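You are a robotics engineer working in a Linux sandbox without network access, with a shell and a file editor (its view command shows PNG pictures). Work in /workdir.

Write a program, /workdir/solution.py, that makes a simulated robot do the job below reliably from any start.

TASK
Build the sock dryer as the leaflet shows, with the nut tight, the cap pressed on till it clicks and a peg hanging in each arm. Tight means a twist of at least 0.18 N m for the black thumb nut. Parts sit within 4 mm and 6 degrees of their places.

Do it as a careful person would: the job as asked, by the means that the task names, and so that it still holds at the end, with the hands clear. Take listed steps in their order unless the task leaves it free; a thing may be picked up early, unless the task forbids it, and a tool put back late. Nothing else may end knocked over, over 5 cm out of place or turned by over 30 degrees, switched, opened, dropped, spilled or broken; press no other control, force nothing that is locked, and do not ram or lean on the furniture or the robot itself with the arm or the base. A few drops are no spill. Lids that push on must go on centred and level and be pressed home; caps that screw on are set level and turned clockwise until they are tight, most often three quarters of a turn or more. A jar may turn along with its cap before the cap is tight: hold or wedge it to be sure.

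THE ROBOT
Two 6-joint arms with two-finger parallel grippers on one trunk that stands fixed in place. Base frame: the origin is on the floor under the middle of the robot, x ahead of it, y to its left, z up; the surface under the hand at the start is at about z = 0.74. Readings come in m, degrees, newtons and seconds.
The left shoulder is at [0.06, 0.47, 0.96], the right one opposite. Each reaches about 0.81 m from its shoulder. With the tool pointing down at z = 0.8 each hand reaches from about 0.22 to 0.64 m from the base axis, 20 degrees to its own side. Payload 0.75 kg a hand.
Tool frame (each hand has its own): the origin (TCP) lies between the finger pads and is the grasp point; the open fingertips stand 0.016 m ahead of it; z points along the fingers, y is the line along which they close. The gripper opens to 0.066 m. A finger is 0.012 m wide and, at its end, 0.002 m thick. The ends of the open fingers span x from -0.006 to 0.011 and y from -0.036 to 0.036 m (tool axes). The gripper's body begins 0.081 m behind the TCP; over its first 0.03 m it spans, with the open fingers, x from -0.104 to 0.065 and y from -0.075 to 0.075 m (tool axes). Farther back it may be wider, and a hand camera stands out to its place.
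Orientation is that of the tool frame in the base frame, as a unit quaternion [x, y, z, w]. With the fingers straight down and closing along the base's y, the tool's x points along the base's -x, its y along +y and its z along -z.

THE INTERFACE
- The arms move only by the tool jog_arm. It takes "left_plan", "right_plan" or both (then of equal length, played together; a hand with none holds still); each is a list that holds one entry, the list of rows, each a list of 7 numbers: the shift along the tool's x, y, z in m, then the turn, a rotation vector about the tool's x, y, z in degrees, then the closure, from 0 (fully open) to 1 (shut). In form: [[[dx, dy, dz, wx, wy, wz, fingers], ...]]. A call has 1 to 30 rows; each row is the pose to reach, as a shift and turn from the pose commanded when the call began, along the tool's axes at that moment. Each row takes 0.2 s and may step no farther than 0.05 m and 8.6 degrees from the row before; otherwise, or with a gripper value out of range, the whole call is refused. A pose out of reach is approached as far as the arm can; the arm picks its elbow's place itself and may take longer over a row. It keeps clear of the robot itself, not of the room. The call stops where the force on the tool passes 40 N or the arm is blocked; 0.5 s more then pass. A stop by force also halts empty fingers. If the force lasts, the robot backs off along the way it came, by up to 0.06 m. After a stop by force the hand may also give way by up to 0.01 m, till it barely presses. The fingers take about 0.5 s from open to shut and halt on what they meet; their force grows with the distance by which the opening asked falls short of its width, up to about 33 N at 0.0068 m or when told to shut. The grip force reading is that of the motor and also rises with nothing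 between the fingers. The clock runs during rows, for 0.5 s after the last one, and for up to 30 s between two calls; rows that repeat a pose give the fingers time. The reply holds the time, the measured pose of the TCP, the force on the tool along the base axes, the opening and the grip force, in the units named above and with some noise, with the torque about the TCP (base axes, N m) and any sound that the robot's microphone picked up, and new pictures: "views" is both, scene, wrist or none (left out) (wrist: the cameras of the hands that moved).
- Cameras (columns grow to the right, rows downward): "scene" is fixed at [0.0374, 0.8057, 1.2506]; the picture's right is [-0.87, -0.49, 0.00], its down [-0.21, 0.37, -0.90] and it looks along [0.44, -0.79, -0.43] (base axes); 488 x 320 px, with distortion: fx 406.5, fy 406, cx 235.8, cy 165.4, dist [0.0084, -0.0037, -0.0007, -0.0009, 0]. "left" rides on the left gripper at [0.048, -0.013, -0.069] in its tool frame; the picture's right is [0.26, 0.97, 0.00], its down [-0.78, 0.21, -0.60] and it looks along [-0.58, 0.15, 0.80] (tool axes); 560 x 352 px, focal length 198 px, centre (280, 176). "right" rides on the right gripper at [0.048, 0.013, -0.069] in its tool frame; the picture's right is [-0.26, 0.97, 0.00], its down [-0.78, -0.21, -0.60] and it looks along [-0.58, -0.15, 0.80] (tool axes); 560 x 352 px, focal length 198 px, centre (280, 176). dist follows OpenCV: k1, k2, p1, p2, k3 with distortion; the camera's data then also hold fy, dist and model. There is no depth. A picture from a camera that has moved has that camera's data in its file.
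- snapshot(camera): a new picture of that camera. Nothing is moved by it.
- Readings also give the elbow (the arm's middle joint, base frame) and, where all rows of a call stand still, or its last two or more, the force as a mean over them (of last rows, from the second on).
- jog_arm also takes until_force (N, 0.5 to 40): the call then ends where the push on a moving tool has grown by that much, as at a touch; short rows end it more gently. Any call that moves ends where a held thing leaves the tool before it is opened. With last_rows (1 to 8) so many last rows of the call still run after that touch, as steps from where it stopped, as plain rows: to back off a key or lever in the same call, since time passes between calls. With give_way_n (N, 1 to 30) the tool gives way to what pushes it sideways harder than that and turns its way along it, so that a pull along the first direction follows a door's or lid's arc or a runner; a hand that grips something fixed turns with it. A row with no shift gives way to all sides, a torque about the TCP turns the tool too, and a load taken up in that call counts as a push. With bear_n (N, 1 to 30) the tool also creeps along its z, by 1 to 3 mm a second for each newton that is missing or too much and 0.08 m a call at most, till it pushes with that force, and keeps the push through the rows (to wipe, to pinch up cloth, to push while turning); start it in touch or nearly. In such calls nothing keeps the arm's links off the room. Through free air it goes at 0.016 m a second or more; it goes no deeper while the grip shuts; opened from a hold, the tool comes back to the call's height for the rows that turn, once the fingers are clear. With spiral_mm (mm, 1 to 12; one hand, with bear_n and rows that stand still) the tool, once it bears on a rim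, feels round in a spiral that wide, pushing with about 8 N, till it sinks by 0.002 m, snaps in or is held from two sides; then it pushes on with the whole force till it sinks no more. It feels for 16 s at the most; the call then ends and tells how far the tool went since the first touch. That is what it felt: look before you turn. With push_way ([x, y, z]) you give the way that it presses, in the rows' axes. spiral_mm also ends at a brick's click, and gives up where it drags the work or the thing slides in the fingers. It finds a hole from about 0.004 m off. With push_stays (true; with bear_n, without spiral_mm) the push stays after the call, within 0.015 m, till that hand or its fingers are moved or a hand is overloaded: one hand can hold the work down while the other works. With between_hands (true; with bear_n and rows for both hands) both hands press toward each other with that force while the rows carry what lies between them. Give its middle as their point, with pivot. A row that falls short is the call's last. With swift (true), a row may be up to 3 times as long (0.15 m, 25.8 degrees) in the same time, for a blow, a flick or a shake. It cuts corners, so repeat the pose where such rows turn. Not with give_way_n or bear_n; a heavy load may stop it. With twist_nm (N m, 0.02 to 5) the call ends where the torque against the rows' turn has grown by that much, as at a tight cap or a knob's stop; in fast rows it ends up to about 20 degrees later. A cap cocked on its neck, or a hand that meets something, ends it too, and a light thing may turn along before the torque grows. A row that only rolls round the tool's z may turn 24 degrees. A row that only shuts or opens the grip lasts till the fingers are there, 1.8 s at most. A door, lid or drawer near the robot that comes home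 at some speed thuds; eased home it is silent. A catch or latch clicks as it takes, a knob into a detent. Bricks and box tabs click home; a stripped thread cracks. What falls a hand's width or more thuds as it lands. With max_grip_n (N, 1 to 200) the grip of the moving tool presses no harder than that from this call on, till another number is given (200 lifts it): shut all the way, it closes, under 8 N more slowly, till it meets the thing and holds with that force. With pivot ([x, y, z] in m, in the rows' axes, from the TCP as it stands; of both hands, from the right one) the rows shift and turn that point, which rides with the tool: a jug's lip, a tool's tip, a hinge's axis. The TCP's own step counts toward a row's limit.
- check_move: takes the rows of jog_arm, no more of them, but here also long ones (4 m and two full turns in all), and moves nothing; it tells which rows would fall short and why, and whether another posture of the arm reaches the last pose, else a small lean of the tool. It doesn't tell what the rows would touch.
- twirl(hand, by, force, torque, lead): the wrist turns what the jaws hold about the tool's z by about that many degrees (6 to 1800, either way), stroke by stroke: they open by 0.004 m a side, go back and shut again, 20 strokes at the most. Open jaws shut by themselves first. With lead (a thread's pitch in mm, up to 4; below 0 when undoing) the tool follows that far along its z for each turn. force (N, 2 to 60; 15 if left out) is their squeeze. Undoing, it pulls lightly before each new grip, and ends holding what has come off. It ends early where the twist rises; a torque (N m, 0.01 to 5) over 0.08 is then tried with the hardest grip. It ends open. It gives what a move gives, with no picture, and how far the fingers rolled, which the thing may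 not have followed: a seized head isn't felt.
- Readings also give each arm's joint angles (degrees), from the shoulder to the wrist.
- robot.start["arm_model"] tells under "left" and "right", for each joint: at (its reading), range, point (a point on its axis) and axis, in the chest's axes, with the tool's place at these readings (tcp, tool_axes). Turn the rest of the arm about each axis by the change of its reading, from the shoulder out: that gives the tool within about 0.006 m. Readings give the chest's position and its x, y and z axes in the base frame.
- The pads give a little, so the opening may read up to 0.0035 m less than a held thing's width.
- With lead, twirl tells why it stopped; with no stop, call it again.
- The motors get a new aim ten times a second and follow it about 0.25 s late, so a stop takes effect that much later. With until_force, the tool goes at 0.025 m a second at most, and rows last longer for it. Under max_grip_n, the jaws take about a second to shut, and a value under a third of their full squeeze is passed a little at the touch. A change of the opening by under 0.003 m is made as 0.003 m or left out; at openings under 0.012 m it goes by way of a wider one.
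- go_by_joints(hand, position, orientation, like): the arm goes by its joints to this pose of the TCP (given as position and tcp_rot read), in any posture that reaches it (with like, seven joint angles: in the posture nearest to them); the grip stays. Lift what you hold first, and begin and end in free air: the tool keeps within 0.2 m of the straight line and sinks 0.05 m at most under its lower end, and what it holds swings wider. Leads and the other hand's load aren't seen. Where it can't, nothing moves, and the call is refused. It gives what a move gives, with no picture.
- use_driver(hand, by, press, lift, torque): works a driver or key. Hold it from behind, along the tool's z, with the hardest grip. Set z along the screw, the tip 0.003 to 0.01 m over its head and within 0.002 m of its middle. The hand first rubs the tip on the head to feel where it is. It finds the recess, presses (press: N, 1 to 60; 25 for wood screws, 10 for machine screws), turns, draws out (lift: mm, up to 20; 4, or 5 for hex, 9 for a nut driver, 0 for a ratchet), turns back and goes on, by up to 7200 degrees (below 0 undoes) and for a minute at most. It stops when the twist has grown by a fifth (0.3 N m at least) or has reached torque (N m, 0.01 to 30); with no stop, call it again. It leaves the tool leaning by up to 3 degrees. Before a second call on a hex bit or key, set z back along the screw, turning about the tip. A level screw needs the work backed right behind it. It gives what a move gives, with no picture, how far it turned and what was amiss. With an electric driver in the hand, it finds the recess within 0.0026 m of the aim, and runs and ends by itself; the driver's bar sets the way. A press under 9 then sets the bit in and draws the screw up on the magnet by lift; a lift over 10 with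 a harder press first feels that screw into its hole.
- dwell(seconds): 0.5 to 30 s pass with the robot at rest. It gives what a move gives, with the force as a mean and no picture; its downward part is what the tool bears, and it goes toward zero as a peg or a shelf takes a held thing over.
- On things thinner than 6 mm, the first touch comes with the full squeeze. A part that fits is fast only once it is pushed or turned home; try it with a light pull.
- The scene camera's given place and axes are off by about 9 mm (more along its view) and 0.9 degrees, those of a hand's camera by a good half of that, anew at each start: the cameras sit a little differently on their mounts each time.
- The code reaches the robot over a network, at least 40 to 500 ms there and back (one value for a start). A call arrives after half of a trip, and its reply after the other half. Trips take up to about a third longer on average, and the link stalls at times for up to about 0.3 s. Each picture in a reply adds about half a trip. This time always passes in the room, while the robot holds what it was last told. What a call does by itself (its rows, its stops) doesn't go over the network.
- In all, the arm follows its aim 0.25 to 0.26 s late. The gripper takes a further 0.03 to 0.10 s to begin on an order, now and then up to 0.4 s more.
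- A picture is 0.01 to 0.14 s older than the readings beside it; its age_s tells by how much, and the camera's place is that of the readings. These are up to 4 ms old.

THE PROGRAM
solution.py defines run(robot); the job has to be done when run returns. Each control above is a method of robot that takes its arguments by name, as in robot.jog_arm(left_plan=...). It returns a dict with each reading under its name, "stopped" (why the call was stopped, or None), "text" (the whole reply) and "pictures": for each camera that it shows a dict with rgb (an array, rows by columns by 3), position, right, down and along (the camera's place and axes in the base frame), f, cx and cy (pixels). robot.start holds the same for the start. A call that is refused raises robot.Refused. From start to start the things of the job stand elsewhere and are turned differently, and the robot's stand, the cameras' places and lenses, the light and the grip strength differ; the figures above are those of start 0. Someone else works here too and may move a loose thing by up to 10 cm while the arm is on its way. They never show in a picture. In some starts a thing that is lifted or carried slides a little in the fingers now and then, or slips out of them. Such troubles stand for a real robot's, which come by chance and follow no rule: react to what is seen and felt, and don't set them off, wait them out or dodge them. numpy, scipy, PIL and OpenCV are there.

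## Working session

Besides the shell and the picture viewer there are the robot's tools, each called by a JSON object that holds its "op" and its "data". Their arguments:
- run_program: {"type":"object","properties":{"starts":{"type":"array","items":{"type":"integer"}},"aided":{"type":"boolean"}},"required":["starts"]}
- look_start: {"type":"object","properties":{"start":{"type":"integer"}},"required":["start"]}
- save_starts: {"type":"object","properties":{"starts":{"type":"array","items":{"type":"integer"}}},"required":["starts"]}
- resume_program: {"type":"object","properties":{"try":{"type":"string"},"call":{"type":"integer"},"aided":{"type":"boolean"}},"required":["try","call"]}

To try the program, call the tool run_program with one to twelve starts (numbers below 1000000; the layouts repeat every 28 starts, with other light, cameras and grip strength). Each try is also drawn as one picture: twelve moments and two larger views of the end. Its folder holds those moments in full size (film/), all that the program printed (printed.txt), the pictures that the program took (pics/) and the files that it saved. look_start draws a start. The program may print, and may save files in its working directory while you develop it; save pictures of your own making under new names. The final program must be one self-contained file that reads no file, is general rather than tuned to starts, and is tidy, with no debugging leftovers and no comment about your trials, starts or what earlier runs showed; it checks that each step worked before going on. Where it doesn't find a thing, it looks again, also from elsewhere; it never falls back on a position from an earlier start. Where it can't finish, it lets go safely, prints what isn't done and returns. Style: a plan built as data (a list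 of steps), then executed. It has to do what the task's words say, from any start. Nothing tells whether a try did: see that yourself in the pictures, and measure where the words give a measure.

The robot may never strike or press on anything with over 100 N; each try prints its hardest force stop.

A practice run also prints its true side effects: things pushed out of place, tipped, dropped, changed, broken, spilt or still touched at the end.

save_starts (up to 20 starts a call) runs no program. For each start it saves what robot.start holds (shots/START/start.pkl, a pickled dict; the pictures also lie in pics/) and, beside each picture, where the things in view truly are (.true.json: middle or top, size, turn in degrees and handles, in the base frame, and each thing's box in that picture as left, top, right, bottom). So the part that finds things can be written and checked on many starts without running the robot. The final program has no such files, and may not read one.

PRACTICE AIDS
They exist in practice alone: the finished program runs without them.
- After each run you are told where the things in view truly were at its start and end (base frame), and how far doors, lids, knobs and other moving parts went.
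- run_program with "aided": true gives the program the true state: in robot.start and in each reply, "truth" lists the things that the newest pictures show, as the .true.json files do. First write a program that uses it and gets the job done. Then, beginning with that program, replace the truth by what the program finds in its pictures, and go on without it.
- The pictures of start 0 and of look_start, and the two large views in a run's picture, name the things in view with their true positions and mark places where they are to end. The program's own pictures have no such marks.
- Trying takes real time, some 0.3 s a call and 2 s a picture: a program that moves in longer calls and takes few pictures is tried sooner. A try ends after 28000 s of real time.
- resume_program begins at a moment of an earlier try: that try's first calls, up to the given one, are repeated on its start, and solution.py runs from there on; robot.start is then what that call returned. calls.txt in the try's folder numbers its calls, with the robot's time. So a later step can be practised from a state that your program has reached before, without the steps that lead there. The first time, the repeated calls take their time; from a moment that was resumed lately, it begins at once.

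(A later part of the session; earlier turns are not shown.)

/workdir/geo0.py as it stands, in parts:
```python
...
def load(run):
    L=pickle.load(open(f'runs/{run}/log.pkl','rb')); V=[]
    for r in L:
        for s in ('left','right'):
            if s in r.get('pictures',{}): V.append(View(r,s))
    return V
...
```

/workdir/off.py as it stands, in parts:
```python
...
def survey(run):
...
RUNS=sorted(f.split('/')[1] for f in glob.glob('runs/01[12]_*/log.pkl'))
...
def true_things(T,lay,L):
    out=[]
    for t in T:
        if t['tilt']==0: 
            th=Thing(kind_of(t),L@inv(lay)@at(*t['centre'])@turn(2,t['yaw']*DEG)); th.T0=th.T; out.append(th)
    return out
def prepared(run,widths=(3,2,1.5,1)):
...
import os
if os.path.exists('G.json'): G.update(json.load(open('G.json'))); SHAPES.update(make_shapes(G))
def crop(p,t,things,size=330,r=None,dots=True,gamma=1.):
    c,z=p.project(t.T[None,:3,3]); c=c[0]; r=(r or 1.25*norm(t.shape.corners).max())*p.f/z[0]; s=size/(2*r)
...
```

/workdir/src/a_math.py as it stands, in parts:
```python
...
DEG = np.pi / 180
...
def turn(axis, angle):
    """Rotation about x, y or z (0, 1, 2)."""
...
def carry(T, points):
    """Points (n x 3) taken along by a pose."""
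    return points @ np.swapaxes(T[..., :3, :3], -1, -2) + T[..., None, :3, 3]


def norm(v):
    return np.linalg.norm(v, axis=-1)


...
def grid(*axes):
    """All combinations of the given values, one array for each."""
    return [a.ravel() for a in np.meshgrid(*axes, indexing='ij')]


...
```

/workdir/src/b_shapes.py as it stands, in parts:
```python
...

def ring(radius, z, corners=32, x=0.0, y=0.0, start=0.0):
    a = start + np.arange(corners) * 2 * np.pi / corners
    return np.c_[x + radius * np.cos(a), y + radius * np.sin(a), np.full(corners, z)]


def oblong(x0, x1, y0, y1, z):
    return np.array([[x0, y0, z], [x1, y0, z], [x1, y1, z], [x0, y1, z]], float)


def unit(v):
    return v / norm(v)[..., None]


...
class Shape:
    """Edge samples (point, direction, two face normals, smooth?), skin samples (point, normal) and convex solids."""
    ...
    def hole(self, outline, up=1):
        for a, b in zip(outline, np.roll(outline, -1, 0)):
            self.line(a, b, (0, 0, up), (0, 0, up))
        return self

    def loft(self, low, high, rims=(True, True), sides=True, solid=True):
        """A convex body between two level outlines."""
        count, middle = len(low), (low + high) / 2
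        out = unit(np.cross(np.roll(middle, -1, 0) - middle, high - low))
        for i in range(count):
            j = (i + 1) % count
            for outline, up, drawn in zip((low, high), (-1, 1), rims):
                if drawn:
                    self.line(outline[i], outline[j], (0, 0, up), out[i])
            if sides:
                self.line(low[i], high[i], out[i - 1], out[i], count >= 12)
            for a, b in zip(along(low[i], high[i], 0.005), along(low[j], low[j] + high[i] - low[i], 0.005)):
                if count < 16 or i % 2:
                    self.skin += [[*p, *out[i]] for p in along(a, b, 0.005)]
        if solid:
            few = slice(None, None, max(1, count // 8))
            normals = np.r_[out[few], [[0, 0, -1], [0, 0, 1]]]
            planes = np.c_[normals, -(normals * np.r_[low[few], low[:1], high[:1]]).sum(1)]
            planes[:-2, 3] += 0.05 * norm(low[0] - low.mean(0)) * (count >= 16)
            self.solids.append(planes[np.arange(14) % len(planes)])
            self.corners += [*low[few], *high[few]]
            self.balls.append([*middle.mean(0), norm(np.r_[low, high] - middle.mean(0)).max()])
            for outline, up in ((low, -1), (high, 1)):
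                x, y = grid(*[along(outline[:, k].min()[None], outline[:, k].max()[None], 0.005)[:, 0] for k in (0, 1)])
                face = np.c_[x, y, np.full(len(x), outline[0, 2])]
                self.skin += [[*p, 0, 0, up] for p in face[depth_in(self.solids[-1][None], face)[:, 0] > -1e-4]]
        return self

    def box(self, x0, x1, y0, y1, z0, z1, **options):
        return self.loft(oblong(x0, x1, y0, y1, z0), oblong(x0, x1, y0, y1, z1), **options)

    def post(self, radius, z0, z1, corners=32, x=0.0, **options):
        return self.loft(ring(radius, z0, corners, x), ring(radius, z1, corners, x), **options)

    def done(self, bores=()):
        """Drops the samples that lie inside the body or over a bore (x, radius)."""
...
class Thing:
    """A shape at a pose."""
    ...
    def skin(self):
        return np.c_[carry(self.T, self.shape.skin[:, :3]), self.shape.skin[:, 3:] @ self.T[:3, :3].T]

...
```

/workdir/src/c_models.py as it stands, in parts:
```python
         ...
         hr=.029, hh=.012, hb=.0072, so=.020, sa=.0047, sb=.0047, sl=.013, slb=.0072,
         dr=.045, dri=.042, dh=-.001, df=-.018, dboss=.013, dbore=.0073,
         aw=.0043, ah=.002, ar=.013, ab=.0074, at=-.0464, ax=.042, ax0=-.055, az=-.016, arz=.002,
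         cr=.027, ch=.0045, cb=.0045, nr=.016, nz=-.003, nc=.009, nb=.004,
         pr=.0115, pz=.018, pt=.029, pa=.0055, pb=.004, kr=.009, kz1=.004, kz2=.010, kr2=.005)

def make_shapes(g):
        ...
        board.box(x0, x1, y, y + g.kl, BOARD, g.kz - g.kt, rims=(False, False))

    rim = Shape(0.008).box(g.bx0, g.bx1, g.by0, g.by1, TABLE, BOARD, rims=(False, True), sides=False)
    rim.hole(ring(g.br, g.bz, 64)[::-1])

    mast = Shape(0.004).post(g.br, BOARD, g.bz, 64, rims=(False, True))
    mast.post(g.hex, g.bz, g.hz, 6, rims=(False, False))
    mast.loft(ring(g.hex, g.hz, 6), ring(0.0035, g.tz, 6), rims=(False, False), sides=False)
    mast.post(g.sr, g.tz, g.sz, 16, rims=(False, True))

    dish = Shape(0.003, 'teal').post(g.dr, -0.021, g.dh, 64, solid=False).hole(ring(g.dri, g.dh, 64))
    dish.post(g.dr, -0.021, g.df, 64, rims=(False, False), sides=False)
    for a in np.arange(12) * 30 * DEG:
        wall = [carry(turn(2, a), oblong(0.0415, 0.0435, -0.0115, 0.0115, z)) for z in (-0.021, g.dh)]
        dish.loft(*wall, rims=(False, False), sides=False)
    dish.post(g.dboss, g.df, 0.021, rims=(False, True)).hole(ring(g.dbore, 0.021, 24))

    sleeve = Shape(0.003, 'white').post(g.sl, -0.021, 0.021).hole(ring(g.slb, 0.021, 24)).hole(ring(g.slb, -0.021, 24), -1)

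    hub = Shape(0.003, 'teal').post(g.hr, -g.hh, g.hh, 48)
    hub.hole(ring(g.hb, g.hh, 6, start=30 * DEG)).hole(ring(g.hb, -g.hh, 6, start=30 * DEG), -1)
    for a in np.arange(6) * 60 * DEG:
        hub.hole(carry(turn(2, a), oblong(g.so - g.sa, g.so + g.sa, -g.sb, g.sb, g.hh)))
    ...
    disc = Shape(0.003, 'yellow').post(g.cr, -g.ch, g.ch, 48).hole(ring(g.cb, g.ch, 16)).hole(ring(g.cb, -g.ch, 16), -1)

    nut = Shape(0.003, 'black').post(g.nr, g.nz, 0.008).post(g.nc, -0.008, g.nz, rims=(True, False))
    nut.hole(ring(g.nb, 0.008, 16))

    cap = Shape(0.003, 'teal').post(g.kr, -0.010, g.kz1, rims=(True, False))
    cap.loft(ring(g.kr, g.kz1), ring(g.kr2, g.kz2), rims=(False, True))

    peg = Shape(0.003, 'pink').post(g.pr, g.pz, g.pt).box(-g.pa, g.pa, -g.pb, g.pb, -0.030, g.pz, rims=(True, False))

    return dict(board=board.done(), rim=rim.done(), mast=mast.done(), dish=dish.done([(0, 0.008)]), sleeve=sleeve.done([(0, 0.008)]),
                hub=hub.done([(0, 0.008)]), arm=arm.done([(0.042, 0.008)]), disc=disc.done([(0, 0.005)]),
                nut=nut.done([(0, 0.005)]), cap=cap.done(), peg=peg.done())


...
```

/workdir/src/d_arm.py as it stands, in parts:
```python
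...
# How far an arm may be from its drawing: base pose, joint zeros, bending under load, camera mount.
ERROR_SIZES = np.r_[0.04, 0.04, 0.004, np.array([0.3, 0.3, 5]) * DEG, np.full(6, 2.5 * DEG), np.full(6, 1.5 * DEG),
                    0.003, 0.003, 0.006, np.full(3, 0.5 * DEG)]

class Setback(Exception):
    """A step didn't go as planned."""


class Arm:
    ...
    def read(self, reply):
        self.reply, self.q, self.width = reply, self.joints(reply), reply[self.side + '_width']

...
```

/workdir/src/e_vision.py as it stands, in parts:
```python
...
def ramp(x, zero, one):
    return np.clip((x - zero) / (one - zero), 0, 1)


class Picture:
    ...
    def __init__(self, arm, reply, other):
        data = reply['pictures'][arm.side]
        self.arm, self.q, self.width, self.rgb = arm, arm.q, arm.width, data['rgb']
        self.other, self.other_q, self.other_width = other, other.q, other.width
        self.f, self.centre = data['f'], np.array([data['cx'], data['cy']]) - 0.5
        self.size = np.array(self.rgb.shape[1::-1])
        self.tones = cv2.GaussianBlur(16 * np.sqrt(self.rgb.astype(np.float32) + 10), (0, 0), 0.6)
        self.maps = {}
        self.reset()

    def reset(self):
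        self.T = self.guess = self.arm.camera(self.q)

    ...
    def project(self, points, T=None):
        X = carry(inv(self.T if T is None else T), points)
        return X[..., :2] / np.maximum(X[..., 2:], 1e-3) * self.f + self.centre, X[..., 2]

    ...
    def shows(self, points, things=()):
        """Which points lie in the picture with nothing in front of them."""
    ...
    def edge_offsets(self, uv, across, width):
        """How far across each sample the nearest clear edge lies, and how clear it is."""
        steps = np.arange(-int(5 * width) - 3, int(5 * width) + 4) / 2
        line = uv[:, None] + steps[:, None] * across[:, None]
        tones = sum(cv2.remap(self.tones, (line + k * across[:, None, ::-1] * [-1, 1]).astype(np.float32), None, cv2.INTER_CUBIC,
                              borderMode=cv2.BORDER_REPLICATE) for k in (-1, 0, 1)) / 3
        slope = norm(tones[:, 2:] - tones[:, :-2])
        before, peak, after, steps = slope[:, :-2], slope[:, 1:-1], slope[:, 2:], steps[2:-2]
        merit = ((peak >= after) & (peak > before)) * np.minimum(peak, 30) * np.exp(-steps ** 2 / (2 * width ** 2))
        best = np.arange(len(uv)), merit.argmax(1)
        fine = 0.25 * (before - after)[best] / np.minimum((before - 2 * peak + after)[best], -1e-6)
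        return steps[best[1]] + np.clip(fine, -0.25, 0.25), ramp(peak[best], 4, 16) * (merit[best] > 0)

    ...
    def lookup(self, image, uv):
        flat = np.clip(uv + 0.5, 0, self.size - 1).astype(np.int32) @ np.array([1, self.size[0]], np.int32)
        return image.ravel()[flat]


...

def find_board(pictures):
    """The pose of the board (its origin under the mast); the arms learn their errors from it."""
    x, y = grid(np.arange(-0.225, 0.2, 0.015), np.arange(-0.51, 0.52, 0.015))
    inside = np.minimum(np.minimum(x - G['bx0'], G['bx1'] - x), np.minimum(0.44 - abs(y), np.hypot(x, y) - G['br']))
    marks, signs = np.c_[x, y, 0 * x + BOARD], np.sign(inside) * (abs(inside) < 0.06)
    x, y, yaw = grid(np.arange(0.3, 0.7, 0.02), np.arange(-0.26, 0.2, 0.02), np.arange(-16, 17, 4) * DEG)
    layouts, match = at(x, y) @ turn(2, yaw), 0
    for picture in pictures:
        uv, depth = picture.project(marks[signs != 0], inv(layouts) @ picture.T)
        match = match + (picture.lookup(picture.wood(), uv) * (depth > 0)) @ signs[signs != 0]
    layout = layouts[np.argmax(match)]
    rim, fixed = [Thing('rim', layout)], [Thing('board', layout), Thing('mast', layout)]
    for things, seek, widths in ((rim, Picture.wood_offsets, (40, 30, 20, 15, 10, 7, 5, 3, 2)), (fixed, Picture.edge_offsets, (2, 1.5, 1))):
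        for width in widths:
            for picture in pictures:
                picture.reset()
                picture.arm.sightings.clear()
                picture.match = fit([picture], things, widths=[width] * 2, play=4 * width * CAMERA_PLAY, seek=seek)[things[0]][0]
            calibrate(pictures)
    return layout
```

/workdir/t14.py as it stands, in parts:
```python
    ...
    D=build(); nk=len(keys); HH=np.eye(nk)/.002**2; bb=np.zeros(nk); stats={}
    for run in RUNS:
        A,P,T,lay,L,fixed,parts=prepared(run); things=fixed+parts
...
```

View /workdir/v/a.png

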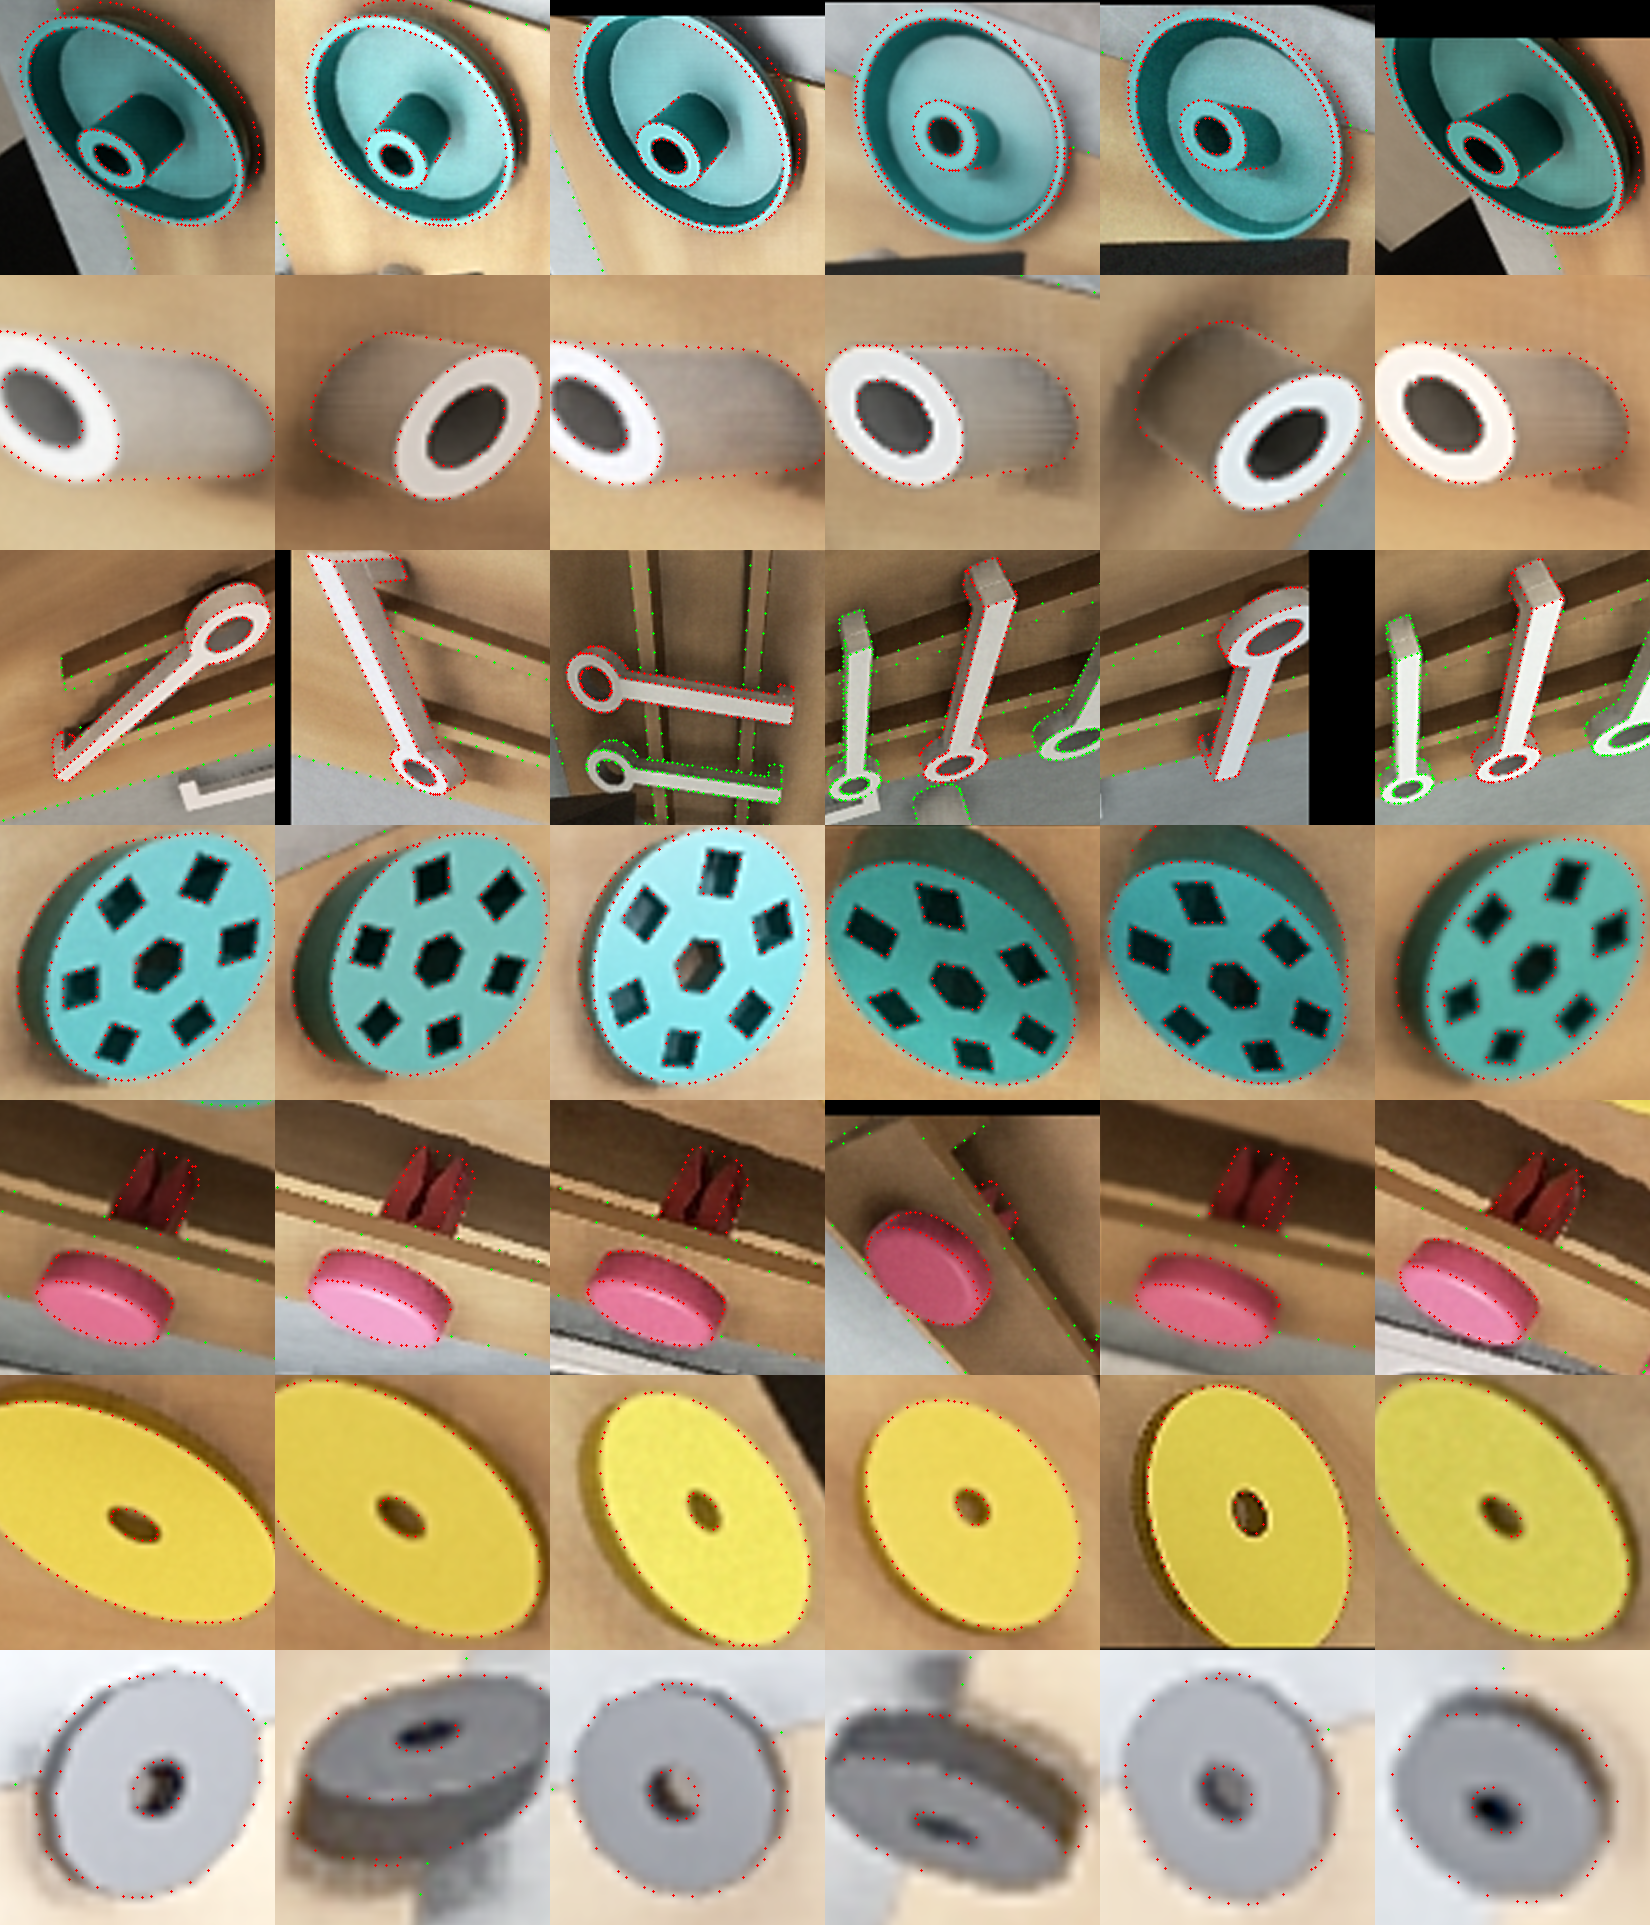

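```bash
cd /workdir && python3 - <<'E'
import json
s=open('src/b_shapes.py').read()
s=s.replace("max(1, count // 8)","max(1, count // 12)").replace("0.05 * norm(low[0] - low.mean(0)) * (count >= 16)","0.03 * norm(low[0] - low.mean(0)) * (count >= 12)").replace("corners=32","corners=36")
open('src/b_shapes.py','w').write(s)
s=open('src/c_models.py').read()
s=s.replace("""    dish = Shape(0.003, 'teal').post(g.dr, -0.021, g.dh, 64, solid=False).hole(ring(g.dri, g.dh, 64))
    dish.post(g.dr, -0.021, g.df, 64, rims=(False, False), sides=False)
    for a in np.arange(12) * 30 * DEG:
        wall = [carry(turn(2, a), oblong(0.0415, 0.0435, -0.0115, 0.0115, z)) for z in (-0.021, g.dh)]
""","""    dish = Shape(0.003, 'teal').loft(ring(g.dr0, -0.021, 60), ring(g.dr, g.dh, 60), solid=False).hole(ring(g.dri, g.dh, 60))
    dish.post(g.dr0, -0.021, g.df, 60, rims=(False, False), sides=False).hole(ring(g.drf, g.df, 60))
    for a in np.arange(12) * 30 * DEG:
        wall = [carry(turn(2, a), oblong(r - 0.003, r - 0.001, -0.26 * r, 0.26 * r, z)) for r, z in ((g.dr0, -0.021), (g.dr, g.dh))]
""").replace(", 64",", 60").replace("g.sz, 16,","g.sz, 12,").replace("dr=.045,","dr=.045, dr0=.041, drf=.039,")
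s=s.replace(".post(g.pr, g.pz, g.pt).box(-g.pa, g.pa, -g.pb, g.pb, -0.030, g.pz, rims=(True, False))",""".post(g.pr, g.pz, g.pt).box(-g.pa, g.pa, -g.pb, g.pb, g.pk, g.pz, rims=(False, False))
    peg.loft(oblong(-g.pa0, g.pa0, -g.pb, g.pb, -0.030), oblong(-g.pa, g.pa, -g.pb, g.pb, g.pk), rims=(True, False))""").replace("pr=.0115,","pr=.0115, pk=-.02, pa0=.003,")
open('src/c_models.py','w').write(s)
G=json.load(open('G.json')); G.update(dr=.045,dr0=.041,drf=.039,dh=.0005,dri=.0425,pk=-.02,pa0=.003,pt=.0295); json.dump(G,open('G.json','w'))
s=open('src/e_vision.py').read()
s=s.replace("cv2.GaussianBlur(16 * np.sqrt(self.rgb.astype(np.float32) + 10), (0, 0), 0.6)","cv2.GaussianBlur(self.rgb.astype(np.float32), (0, 0), 0.6)")
s=s.replace("""        before, peak, after, steps = slope[:, :-2], slope[:, 1:-1], slope[:, 2:], steps[2:-2]
        merit = ((peak >= after) & (peak > before)) * np.minimum(peak, 30) * np.exp(-steps ** 2 / (2 * width ** 2))
""","""        before, peak, after, steps = slope[:, :-2], slope[:, 1:-1], slope[:, 2:], steps[2:-2]
        strength = ((peak >= after) & (peak > before)) * 8 * peak / np.sqrt(abs(tones[:, 2:-2].mean(-1)) + 10)
        merit = np.minimum(strength, 30) * np.exp(-steps ** 2 / (2 * width ** 2))
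""").replace("ramp(peak[best], 4, 16) * (merit[best] > 0)","ramp(strength[best], 4, 16)")
open('src/e_vision.py','w').write(s)
s=open('t14.py').read()
s=s.replace("for run in RUNS:","for run in RUNS[it%2::2]:").replace("*1.5\n","*1.3\n")
open('t14.py','w').write(s)
E
export OMP_NUM_THREADS=1 OPENBLAS_NUM_THREADS=1; time python3 t14.py 5
```

```text
{'bx0': 0.11, 'kz': 0.16, 'bz': 0.21, 'sz': 0.12, 'sr': 0.1, 'hh': 0.16, 'hb': 0.14, 'sa': 0.15, 'sb': 0.13, 'dr': 0.73, 'dr0': -0.35, 'drf': 0.43, 'dh': -0.93, 'df': 1.87, 'dbore': 0.11, 'at': -0.14, 'ax': -0.1, 'ax0': -0.12, 'nz': -0.3, 'nc': 0.15, 'nb': 0.18, 'pk': 0.31, 'pa0': 0.29, 'pz': 0.24, 'pt': -0.72, 'pa': 0.28}
{'board': (0.16, 0.88), 'mast': (0.25, 0.81), 'dish': (0.51, 0.7), 'sleeve': (0.19, 0.89), 'arm': (0.16, 0.91), 'hub': (0.17, 0.91), 'peg': (0.31, 0.83), 'disc': (0.12, 0.92), 'nut': (0.19, 0.83)}
{'bx0': 0.12, 'by1': -0.16, 'ry0': -0.1, 'sr': 0.15, 'dr': 0.29, 'dr0': -0.32, 'dri': 0.13, 'dh': -0.72, 'df': -0.3, 'dbore': 0.16, 'ab': 0.11, 'at': 0.25, 'ax': 0.23, 'ax0': 0.25, 'cb': 0.19, 'pk': 0.48, 'pa0': 0.3, 'pz': -0.22, 'pa': 0.12}
{'board': (0.14, 0.91), 'mast': (0.23, 0.84), 'dish': (0.23, 0.86), 'sleeve': (0.17, 0.91), 'arm': (0.14, 0.93), 'hub': (0.13, 0.96), 'peg': (0.25, 0.88), 'disc': (0.1, 0.96)}
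{'by1': 0.18, 'slb': -0.1, 'dr0': -0.46, 'df': 0.19, 'dbore': -0.13, 'ab': -0.11, 'at': -0.24, 'ax': -0.22, 'ax0': -0.24, 'ch': -0.13, 'cb': -0.19, 'pk': 0.75, 'pa0': 0.14, 'pt': -0.11}
{'board': (0.15, 0.88), 'mast': (0.24, 0.81), 'dish': (0.18, 0.89), 'sleeve': (0.19, 0.89), 'arm': (0.17, 0.91), 'hub': (0.16, 0.92), 'peg': (0.26, 0.85), 'disc': (0.13, 0.92), 'nut': (0.19, 0.82)}
{'by1': -0.19, 'dr0': -0.17, 'df': -0.14, 'dbore': 0.12, 'ab': 0.12, 'at': 0.23, 'ax': 0.21, 'ax0': 0.24, 'arz': -0.1, 'cb': 0.2, 'pa0': 0.13}
{'board': (0.14, 0.91), 'mast': (0.22, 0.84), 'dish': (0.17, 0.87), 'sleeve': (0.17, 0.91), 'arm': (0.14, 0.93), 'hub': (0.13, 0.96), 'peg': (0.24, 0.88), 'disc': (0.1, 0.96)}
{'by1': 0.2, 'slb': -0.1, 'dr0': -0.22, 'dbore': -0.11, 'ab': -0.12, 'at': -0.24, 'ax': -0.22, 'ax0': -0.25, 'cb': -0.2, 'nc': -0.13, 'pk': 0.48}
{'board': (0.16, 0.88), 'mast': (0.25, 0.8), 'dish': (0.18, 0.87), 'sleeve': (0.18, 0.89), 'arm': (0.17, 0.91), 'hub': (0.16, 0.91), 'peg': (0.26, 0.85), 'disc': (0.12, 0.93), 'nut': (0.2, 0.83)}
{'bx0': -194.78, 'bx1': 134.32, 'by0': -439.74, 'by1': 439.49, 'r1': 16.12, 'r2': 68.12, 'rw': 7.86, 'ry0': 155.4, 'ry1': 424.49, 'rz': 769.61, 'kx': 75.2, 'kw': 34.08, 'ky0': -435.19, 'ky1': -150.18, 'kz': 806.53, 'kt': 7.03, 'kl': 7.85, 'br': 70.83, 'bz': 761.06, 'hex': 6.84, 'hz': 926.0, 'tz': 931.0, 'sz': 970.05, 'sr': 3.82, 'hr': 29.02, 'hh': 11.55, 'hb': 6.69, 'so': 20.04, 'sa': 4.51, 'sb': 4.48, 'sl': 13.0, 'slb': 6.82, 'dr': 46.06, 'dr0': 39.48, 'drf': 39.39, 'dri': 42.7, 'dh': -1.1, 'df': -16.38, 'dboss': 12.7, 'dbore': 6.89, 'aw': 4.64, 'ah': 3.17, 'ar': 13.16, 'ab': 7.32, 'at': -47.07, 'ax': 41.0, 'ax0': -55.13, 'az': -14.2, 'arz': 3.09, 'cr': 27.14, 'ch': 4.86, 'cb': 4.12, 'nr': 15.55, 'nz': -1.84, 'nc': 7.37, 'nb': 3.99, 'pr': 10.93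, 'pk': -17.96, 'pa0': 3.86, 'pz': 17.91, 'pt': 28.59, 'pa': 5.39, 'pb': 3.61, 'kr': 9.0, 'kz1': 4.0, 'kz2': 10.0, 'kr2': 5.0}
real	4m40.540s
user	4m16.791s
sys	0m22.663s
```

```bash
cd /workdir && rm G.json && cat > src/c_models.py <<'E'


# ---------------------------------------------------------------- the parts and the gripper

TABLE, BOARD = 0.740, 0.749
BOARD_SPAN = (-0.195, 0.1345, -0.44, 0.4395)
BASE_RADIUS, BASE_TOP, MAST_TOP = 0.071, 0.761, 0.970
SOCKET, TENON, RING = 0.020, -0.051, 0.041


def make_shapes():
    """Board, rim and mast have their origin under the mast, the parts at their middle."""
    board = Shape(0.008).box(*BOARD_SPAN, TABLE, BOARD, rims=(False, True), sides=False)
    board.skin = []
    for x in (0.0161, 0.0681):
        board.box(x - 0.004, x + 0.004, 0.1554, 0.4245, BOARD, 0.7696, rims=(False, True))
    board.box(0.0582, 0.0922, -0.4352, -0.1502, 0.7995, 0.8065)
    for y in (-0.4352, -0.158):
        board.box(0.0582, 0.0922, y, y + 0.0078, BOARD, 0.7995, rims=(False, False))

    rim = Shape(0.008).box(*BOARD_SPAN, TABLE, BOARD, rims=(False, True), sides=False).hole(ring(BASE_RADIUS, BASE_TOP, 60)[::-1])

    mast = Shape(0.004).post(BASE_RADIUS, BOARD, BASE_TOP, 60, rims=(False, True)).post(0.0068, BASE_TOP, 0.926, 6, rims=(False, False))
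    mast.post(0.0039, 0.926, MAST_TOP, 12, rims=(False, True))

    dish = Shape(0.003, 'teal').loft(ring(0.0395, -0.021, 60), ring(0.046, -0.0011, 60), solid=False).hole(ring(0.0427, -0.0011, 60))
    dish.post(0.0395, -0.021, -0.0164, 60, rims=(False, False), sides=False).hole(ring(0.0394, -0.0164, 60))
    for a in np.arange(12) * 30 * DEG:
        wall = [carry(turn(2, a), oblong(r - 0.003, r - 0.001, -0.26 * r, 0.26 * r, z)) for r, z in ((0.0415, -0.0164), (0.045, -0.0011))]
        dish.loft(*wall, rims=(False, False), sides=False)
    dish.post(0.0127, -0.0164, 0.021, rims=(False, True)).hole(ring(0.007, 0.021, 24)).hole(ring(0.007, -0.021, 24), -1)

    sleeve = Shape(0.003, 'white').post(0.013, -0.021, 0.021).hole(ring(0.007, 0.021, 24)).hole(ring(0.007, -0.021, 24), -1)

    hub = Shape(0.003, 'teal').post(0.029, -0.0117, 0.0117, 48)
    hub.hole(ring(0.0069, 0.0117, 6, start=30 * DEG)).hole(ring(0.0069, -0.0117, 6, start=30 * DEG), -1)
    for a in np.arange(6) * 60 * DEG:
        hub.hole(carry(turn(2, a), oblong(SOCKET - 0.0045, SOCKET + 0.0045, -0.0045, 0.0045, 0.0117)))

    arm = Shape(0.003, 'white').box(-0.055, 0.03, -0.0046, 0.0046, 0.0031, 0.016).box(-0.055, -0.047, -0.0043, 0.0043, -0.0145, 0.0031)
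    arm.post(0.0132, 0.0031, 0.016, x=RING).hole(ring(0.0074, 0.016, 24, RING)).hole(ring(0.0074, 0.0031, 24, RING), -1)

    disc = Shape(0.003, 'yellow').post(0.0271, -0.0047, 0.0047, 48).hole(ring(0.0042, 0.0047, 16)).hole(ring(0.0042, -0.0047, 16), -1)

    nut = Shape(0.003, 'black').post(0.0156, -0.0018, 0.008).post(0.0075, -0.008, -0.0018, rims=(True, False)).hole(ring(0.004, 0.008, 16))

    cap = Shape(0.003, 'teal').post(0.009, -0.010, 0.004, rims=(True, False)).loft(ring(0.009, 0.004), ring(0.005, 0.01), rims=(False, True))

    peg = Shape(0.003, 'pink').post(0.011, 0.018, 0.0287).box(-0.0054, 0.0054, -0.0036, 0.0036, -0.018, 0.018, rims=(False, False))
    peg.loft(oblong(-0.0038, 0.0038, -0.0036, 0.0036, -0.03), oblong(-0.0054, 0.0054, -0.0036, 0.0036, -0.018), rims=(True, False))

    return dict(board=board.done(), rim=rim.done(), mast=mast.done(), dish=dish.done([(0, 0.008)]), sleeve=sleeve.done([(0, 0.008)]),
                hub=hub.done([(0, 0.008)]), arm=arm.done([(RING, 0.008)]), disc=disc.done([(0, 0.005)]),
                nut=nut.done([(0, 0.005)]), cap=cap.done(), peg=peg.done())


def make_hand():
    """One finger (its inner face at y = 0) and the gripper's body, in the tool frame."""
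    tip, waist = oblong(-0.001, 0.011, 0, 0.002, 0.016), oblong(-0.013, 0.025, 0.004, 0.021, -0.04)
    bulge, root = oblong(-0.016, 0.034, 0.004, 0.026, -0.05), oblong(-0.018, 0.034, 0.005, 0.027, -0.063)
    finger = Shape(0.02).loft(waist, tip).loft(bulge, waist).loft(root, bulge).box(-0.018, 0.025, 0.005, 0.027, -0.081, -0.063)
    body = Shape(0.02).box(-0.026, 0.03, -0.075, 0.075, -0.124, -0.081).box(-0.032, 0.032, -0.032, 0.032, -0.225, -0.124)
    body.box(-0.104, -0.026, -0.024, 0.024, -0.14, -0.094).box(0.03, 0.065, -0.025, 0.025, -0.09, -0.064)
    return finger.done(), body.done()


SHAPES = make_shapes()
FINGER, PALM = make_hand()
E
python3 - <<'E'
s=open('src/e_vision.py').read()
s=s.replace("""    inside = np.minimum(np.minimum(x - G['bx0'], G['bx1'] - x), np.minimum(0.44 - abs(y), np.hypot(x, y) - G['br']))
""","""    inside = np.minimum(over_board(x, y), np.hypot(x, y) - BASE_RADIUS)
""").replace("def find_board(",'''def over_board(x, y):
    """How far inside the board's edge a place lies."""
    x0, x1, y0, y1 = BOARD_SPAN
    return np.minimum(np.minimum(x - x0, x1 - x), np.minimum(y - y0, y1 - y))


def find_board(''')
open('src/e_vision.py','w').write(s)
s=open('src/d_arm.py').read()
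i=s.index('ERROR_SIZES ='); j=s.index('class Setback')
s=s[:i]+'''ERROR_SIZES = np.r_[0.04, 0.04, 0.004, np.array([0.3, 0.3, 5, 0.6, 0.5, 0.5, 3.5, 2, 3, 0.1, 0.3, 0.5, 0.5, 0.8, 0.1]) * DEG,
                    0.0035, 0.0035, 0.007, np.full(3, 0.35 * DEG)]


'''+s[j:]
open('src/d_arm.py','w').write(s)
s=open('off.py').read()
s=s.replace("if os.path.exists('G.json'): G.update(json.load(open('G.json'))); SHAPES.update(make_shapes(G))\n","")
s+='''
def cached(run):
    f=f'runs/{run}/cal.pkl'
    if not os.path.exists(f):
        A,P,T,lay,L,fixed,parts=prepared(run); pickle.dump((L,{s:(a.errors,a.sightings) for s,a in A.items()},[p.T for p in P]),open(f,'wb'))
    A,P,T,lay=survey(run); L,E,Ts=pickle.load(open(f,'rb'))
    for s,a in A.items(): a.errors,a.sightings=E[s]
    for p,t in zip(P,Ts): p.reset(); p.T=t
    return A,P,T,lay,L,[Thing('board',L),Thing('mast',L)],true_things(T,lay,L)
'''
open('off.py','w').write(s)
E
cat > t16.py <<'E'
exec(open('off.py').read())
S={}
for run in RUNS:
    A,P,T,lay,L,fixed,parts=cached(run); things=fixed+parts
    x,y=grid(np.arange(-.19,.3,.02),np.arange(-.43,.5,.02)); ob=over_board(x,y)
    wood=carry(L,np.c_[x,y,0*x+BOARD][(ob>.01)]); table=carry(L,np.c_[x,y,0*x+TABLE][(ob<-.015)&(y>-.1)])
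    for p in P:
        im=cv2.GaussianBlur(p.rgb.astype(np.float32),(0,0),.7)
        def col(pts):
            uv=p.project(pts[p.shows(pts,things)])[0]; return np.stack([p.lookup(im[...,k].copy(),uv) for k in range(3)],1)
        w,t=col(wood),col(table)
        if len(w)>30: S.setdefault('wood',[]).append(np.median(w,0)[None])
        if len(t)>20: S.setdefault('table',[]).append(np.median(t,0)[None])
        for th in parts:
            sk=th.skin(); v=unit(p.T[:3,3]-sk[:,:3]); f=(v*sk[:,3:]).sum(1)>.4
            if norm(th.T[:3,3]-p.T[:3,3])>.4: continue
            for nm,m in (('top',sk[:,5]>.7),('side',sk[:,5]<.7)):
                c=col(sk[f&m,:3])
                if len(c)>5:
                    S.setdefault(th.kind+nm,[]).append(np.median(c,0)[None])
                    if th.shape.colour=='white' and len(t)>20: S.setdefault('ratio'+nm,[]).append(np.median(c,0)[None]/np.median(t,0)*100)
for k,v in S.items():
    r,g,b=np.concatenate(v).T; tot=r+g+b+30
    print(k.ljust(11),len(r),*[np.round(np.percentile(x,[1,10,50,90,99]),d) for x,d in ((tot/3-10,0),((r-b)/tot,2),((2*g-r-b)/tot,2))])
E
time python3 t16.py
```

```text
wood        327 [103. 119. 147. 175. 204.] [0.1  0.13 0.17 0.19 0.2 ] [-0.01  0.    0.01  0.03  0.03]
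table       278 [119. 139. 170. 199. 233.] [-0.02 -0.02  0.    0.03  0.03] [-0.    0.    0.01  0.02  0.03]
dishtop     74 [ 70.  93. 120. 167. 197.] [-0.22 -0.19 -0.15 -0.1  -0.07] [0.09 0.1  0.15 0.21 0.22]
dishside    71 [22. 31. 47. 66. 93.] [-0.31 -0.31 -0.27 -0.11  0.09] [0.11 0.21 0.31 0.34 0.35]
sleevetop   130 [168. 198. 217. 241. 253.] [-0.01 -0.    0.01  0.04  0.05] [-0.01 -0.    0.    0.01  0.02]
ratiotop    522 [111. 122. 136. 152. 161.] [-0.01  0.    0.01  0.02  0.03] [-0.02 -0.01 -0.01 -0.    0.  ]
armtop      392 [183. 201. 222. 245. 254.] [-0.02 -0.01  0.01  0.03  0.04] [-0.01 -0.    0.    0.01  0.01]
armside     302 [ 76.  99. 135. 169. 194.] [0.02 0.03 0.06 0.1  0.13] [-0.01 -0.01  0.    0.02  0.02]
ratioside   367 [ 50.  62.  80.  96. 103.] [0.03 0.04 0.06 0.09 0.13] [-0.02 -0.01 -0.01 -0.    0.  ]
sleeveside  65 [ 72.  88. 120. 147. 164.] [0.03 0.06 0.09 0.14 0.16] [-0.02 -0.01 -0.    0.01  0.02]
hubtop      102 [ 79. 101. 145. 182. 222.] [-0.23 -0.22 -0.17 -0.08 -0.04] [0.05 0.1  0.2  0.25 0.27]
hubside     47 [ 27.  37.  54.  74. 102.] [-0.16 -0.15 -0.08 -0.01  0.06] [0.09 0.19 0.21 0.24 0.27]
pegtop      449 [ 92. 123. 162. 197. 230.] [0.02 0.07 0.14 0.19 0.23] [-0.31 -0.29 -0.24 -0.18 -0.13]
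pegside     388 [ 33.  50.  74.  99. 138.] [0.15 0.22 0.27 0.32 0.38] [-0.36 -0.3  -0.24 -0.18 -0.02]
disctop     32 [139. 154. 185. 216. 235.] [0.08 0.12 0.22 0.28 0.28] [0.06 0.09 0.16 0.19 0.2 ]
discside    18 [ 63.  68. 100. 127. 187.] [0.11 0.21 0.3  0.34 0.35] [0.02 0.04 0.09 0.13 0.16]
nuttop      4 [114. 114. 121. 150. 159.] [-0.03 -0.03 -0.03 -0.03 -0.03] [-0.02 -0.02 -0.02 -0.01 -0.01]
nutside     1 [124. 124. 124. 124. 124.] [0.07 0.07 0.07 0.07 0.07] [0.01 0.01 0.01 0.01 0.01]
real	1m14.732s
user	1m18.830s
sys	0m8.930s
```

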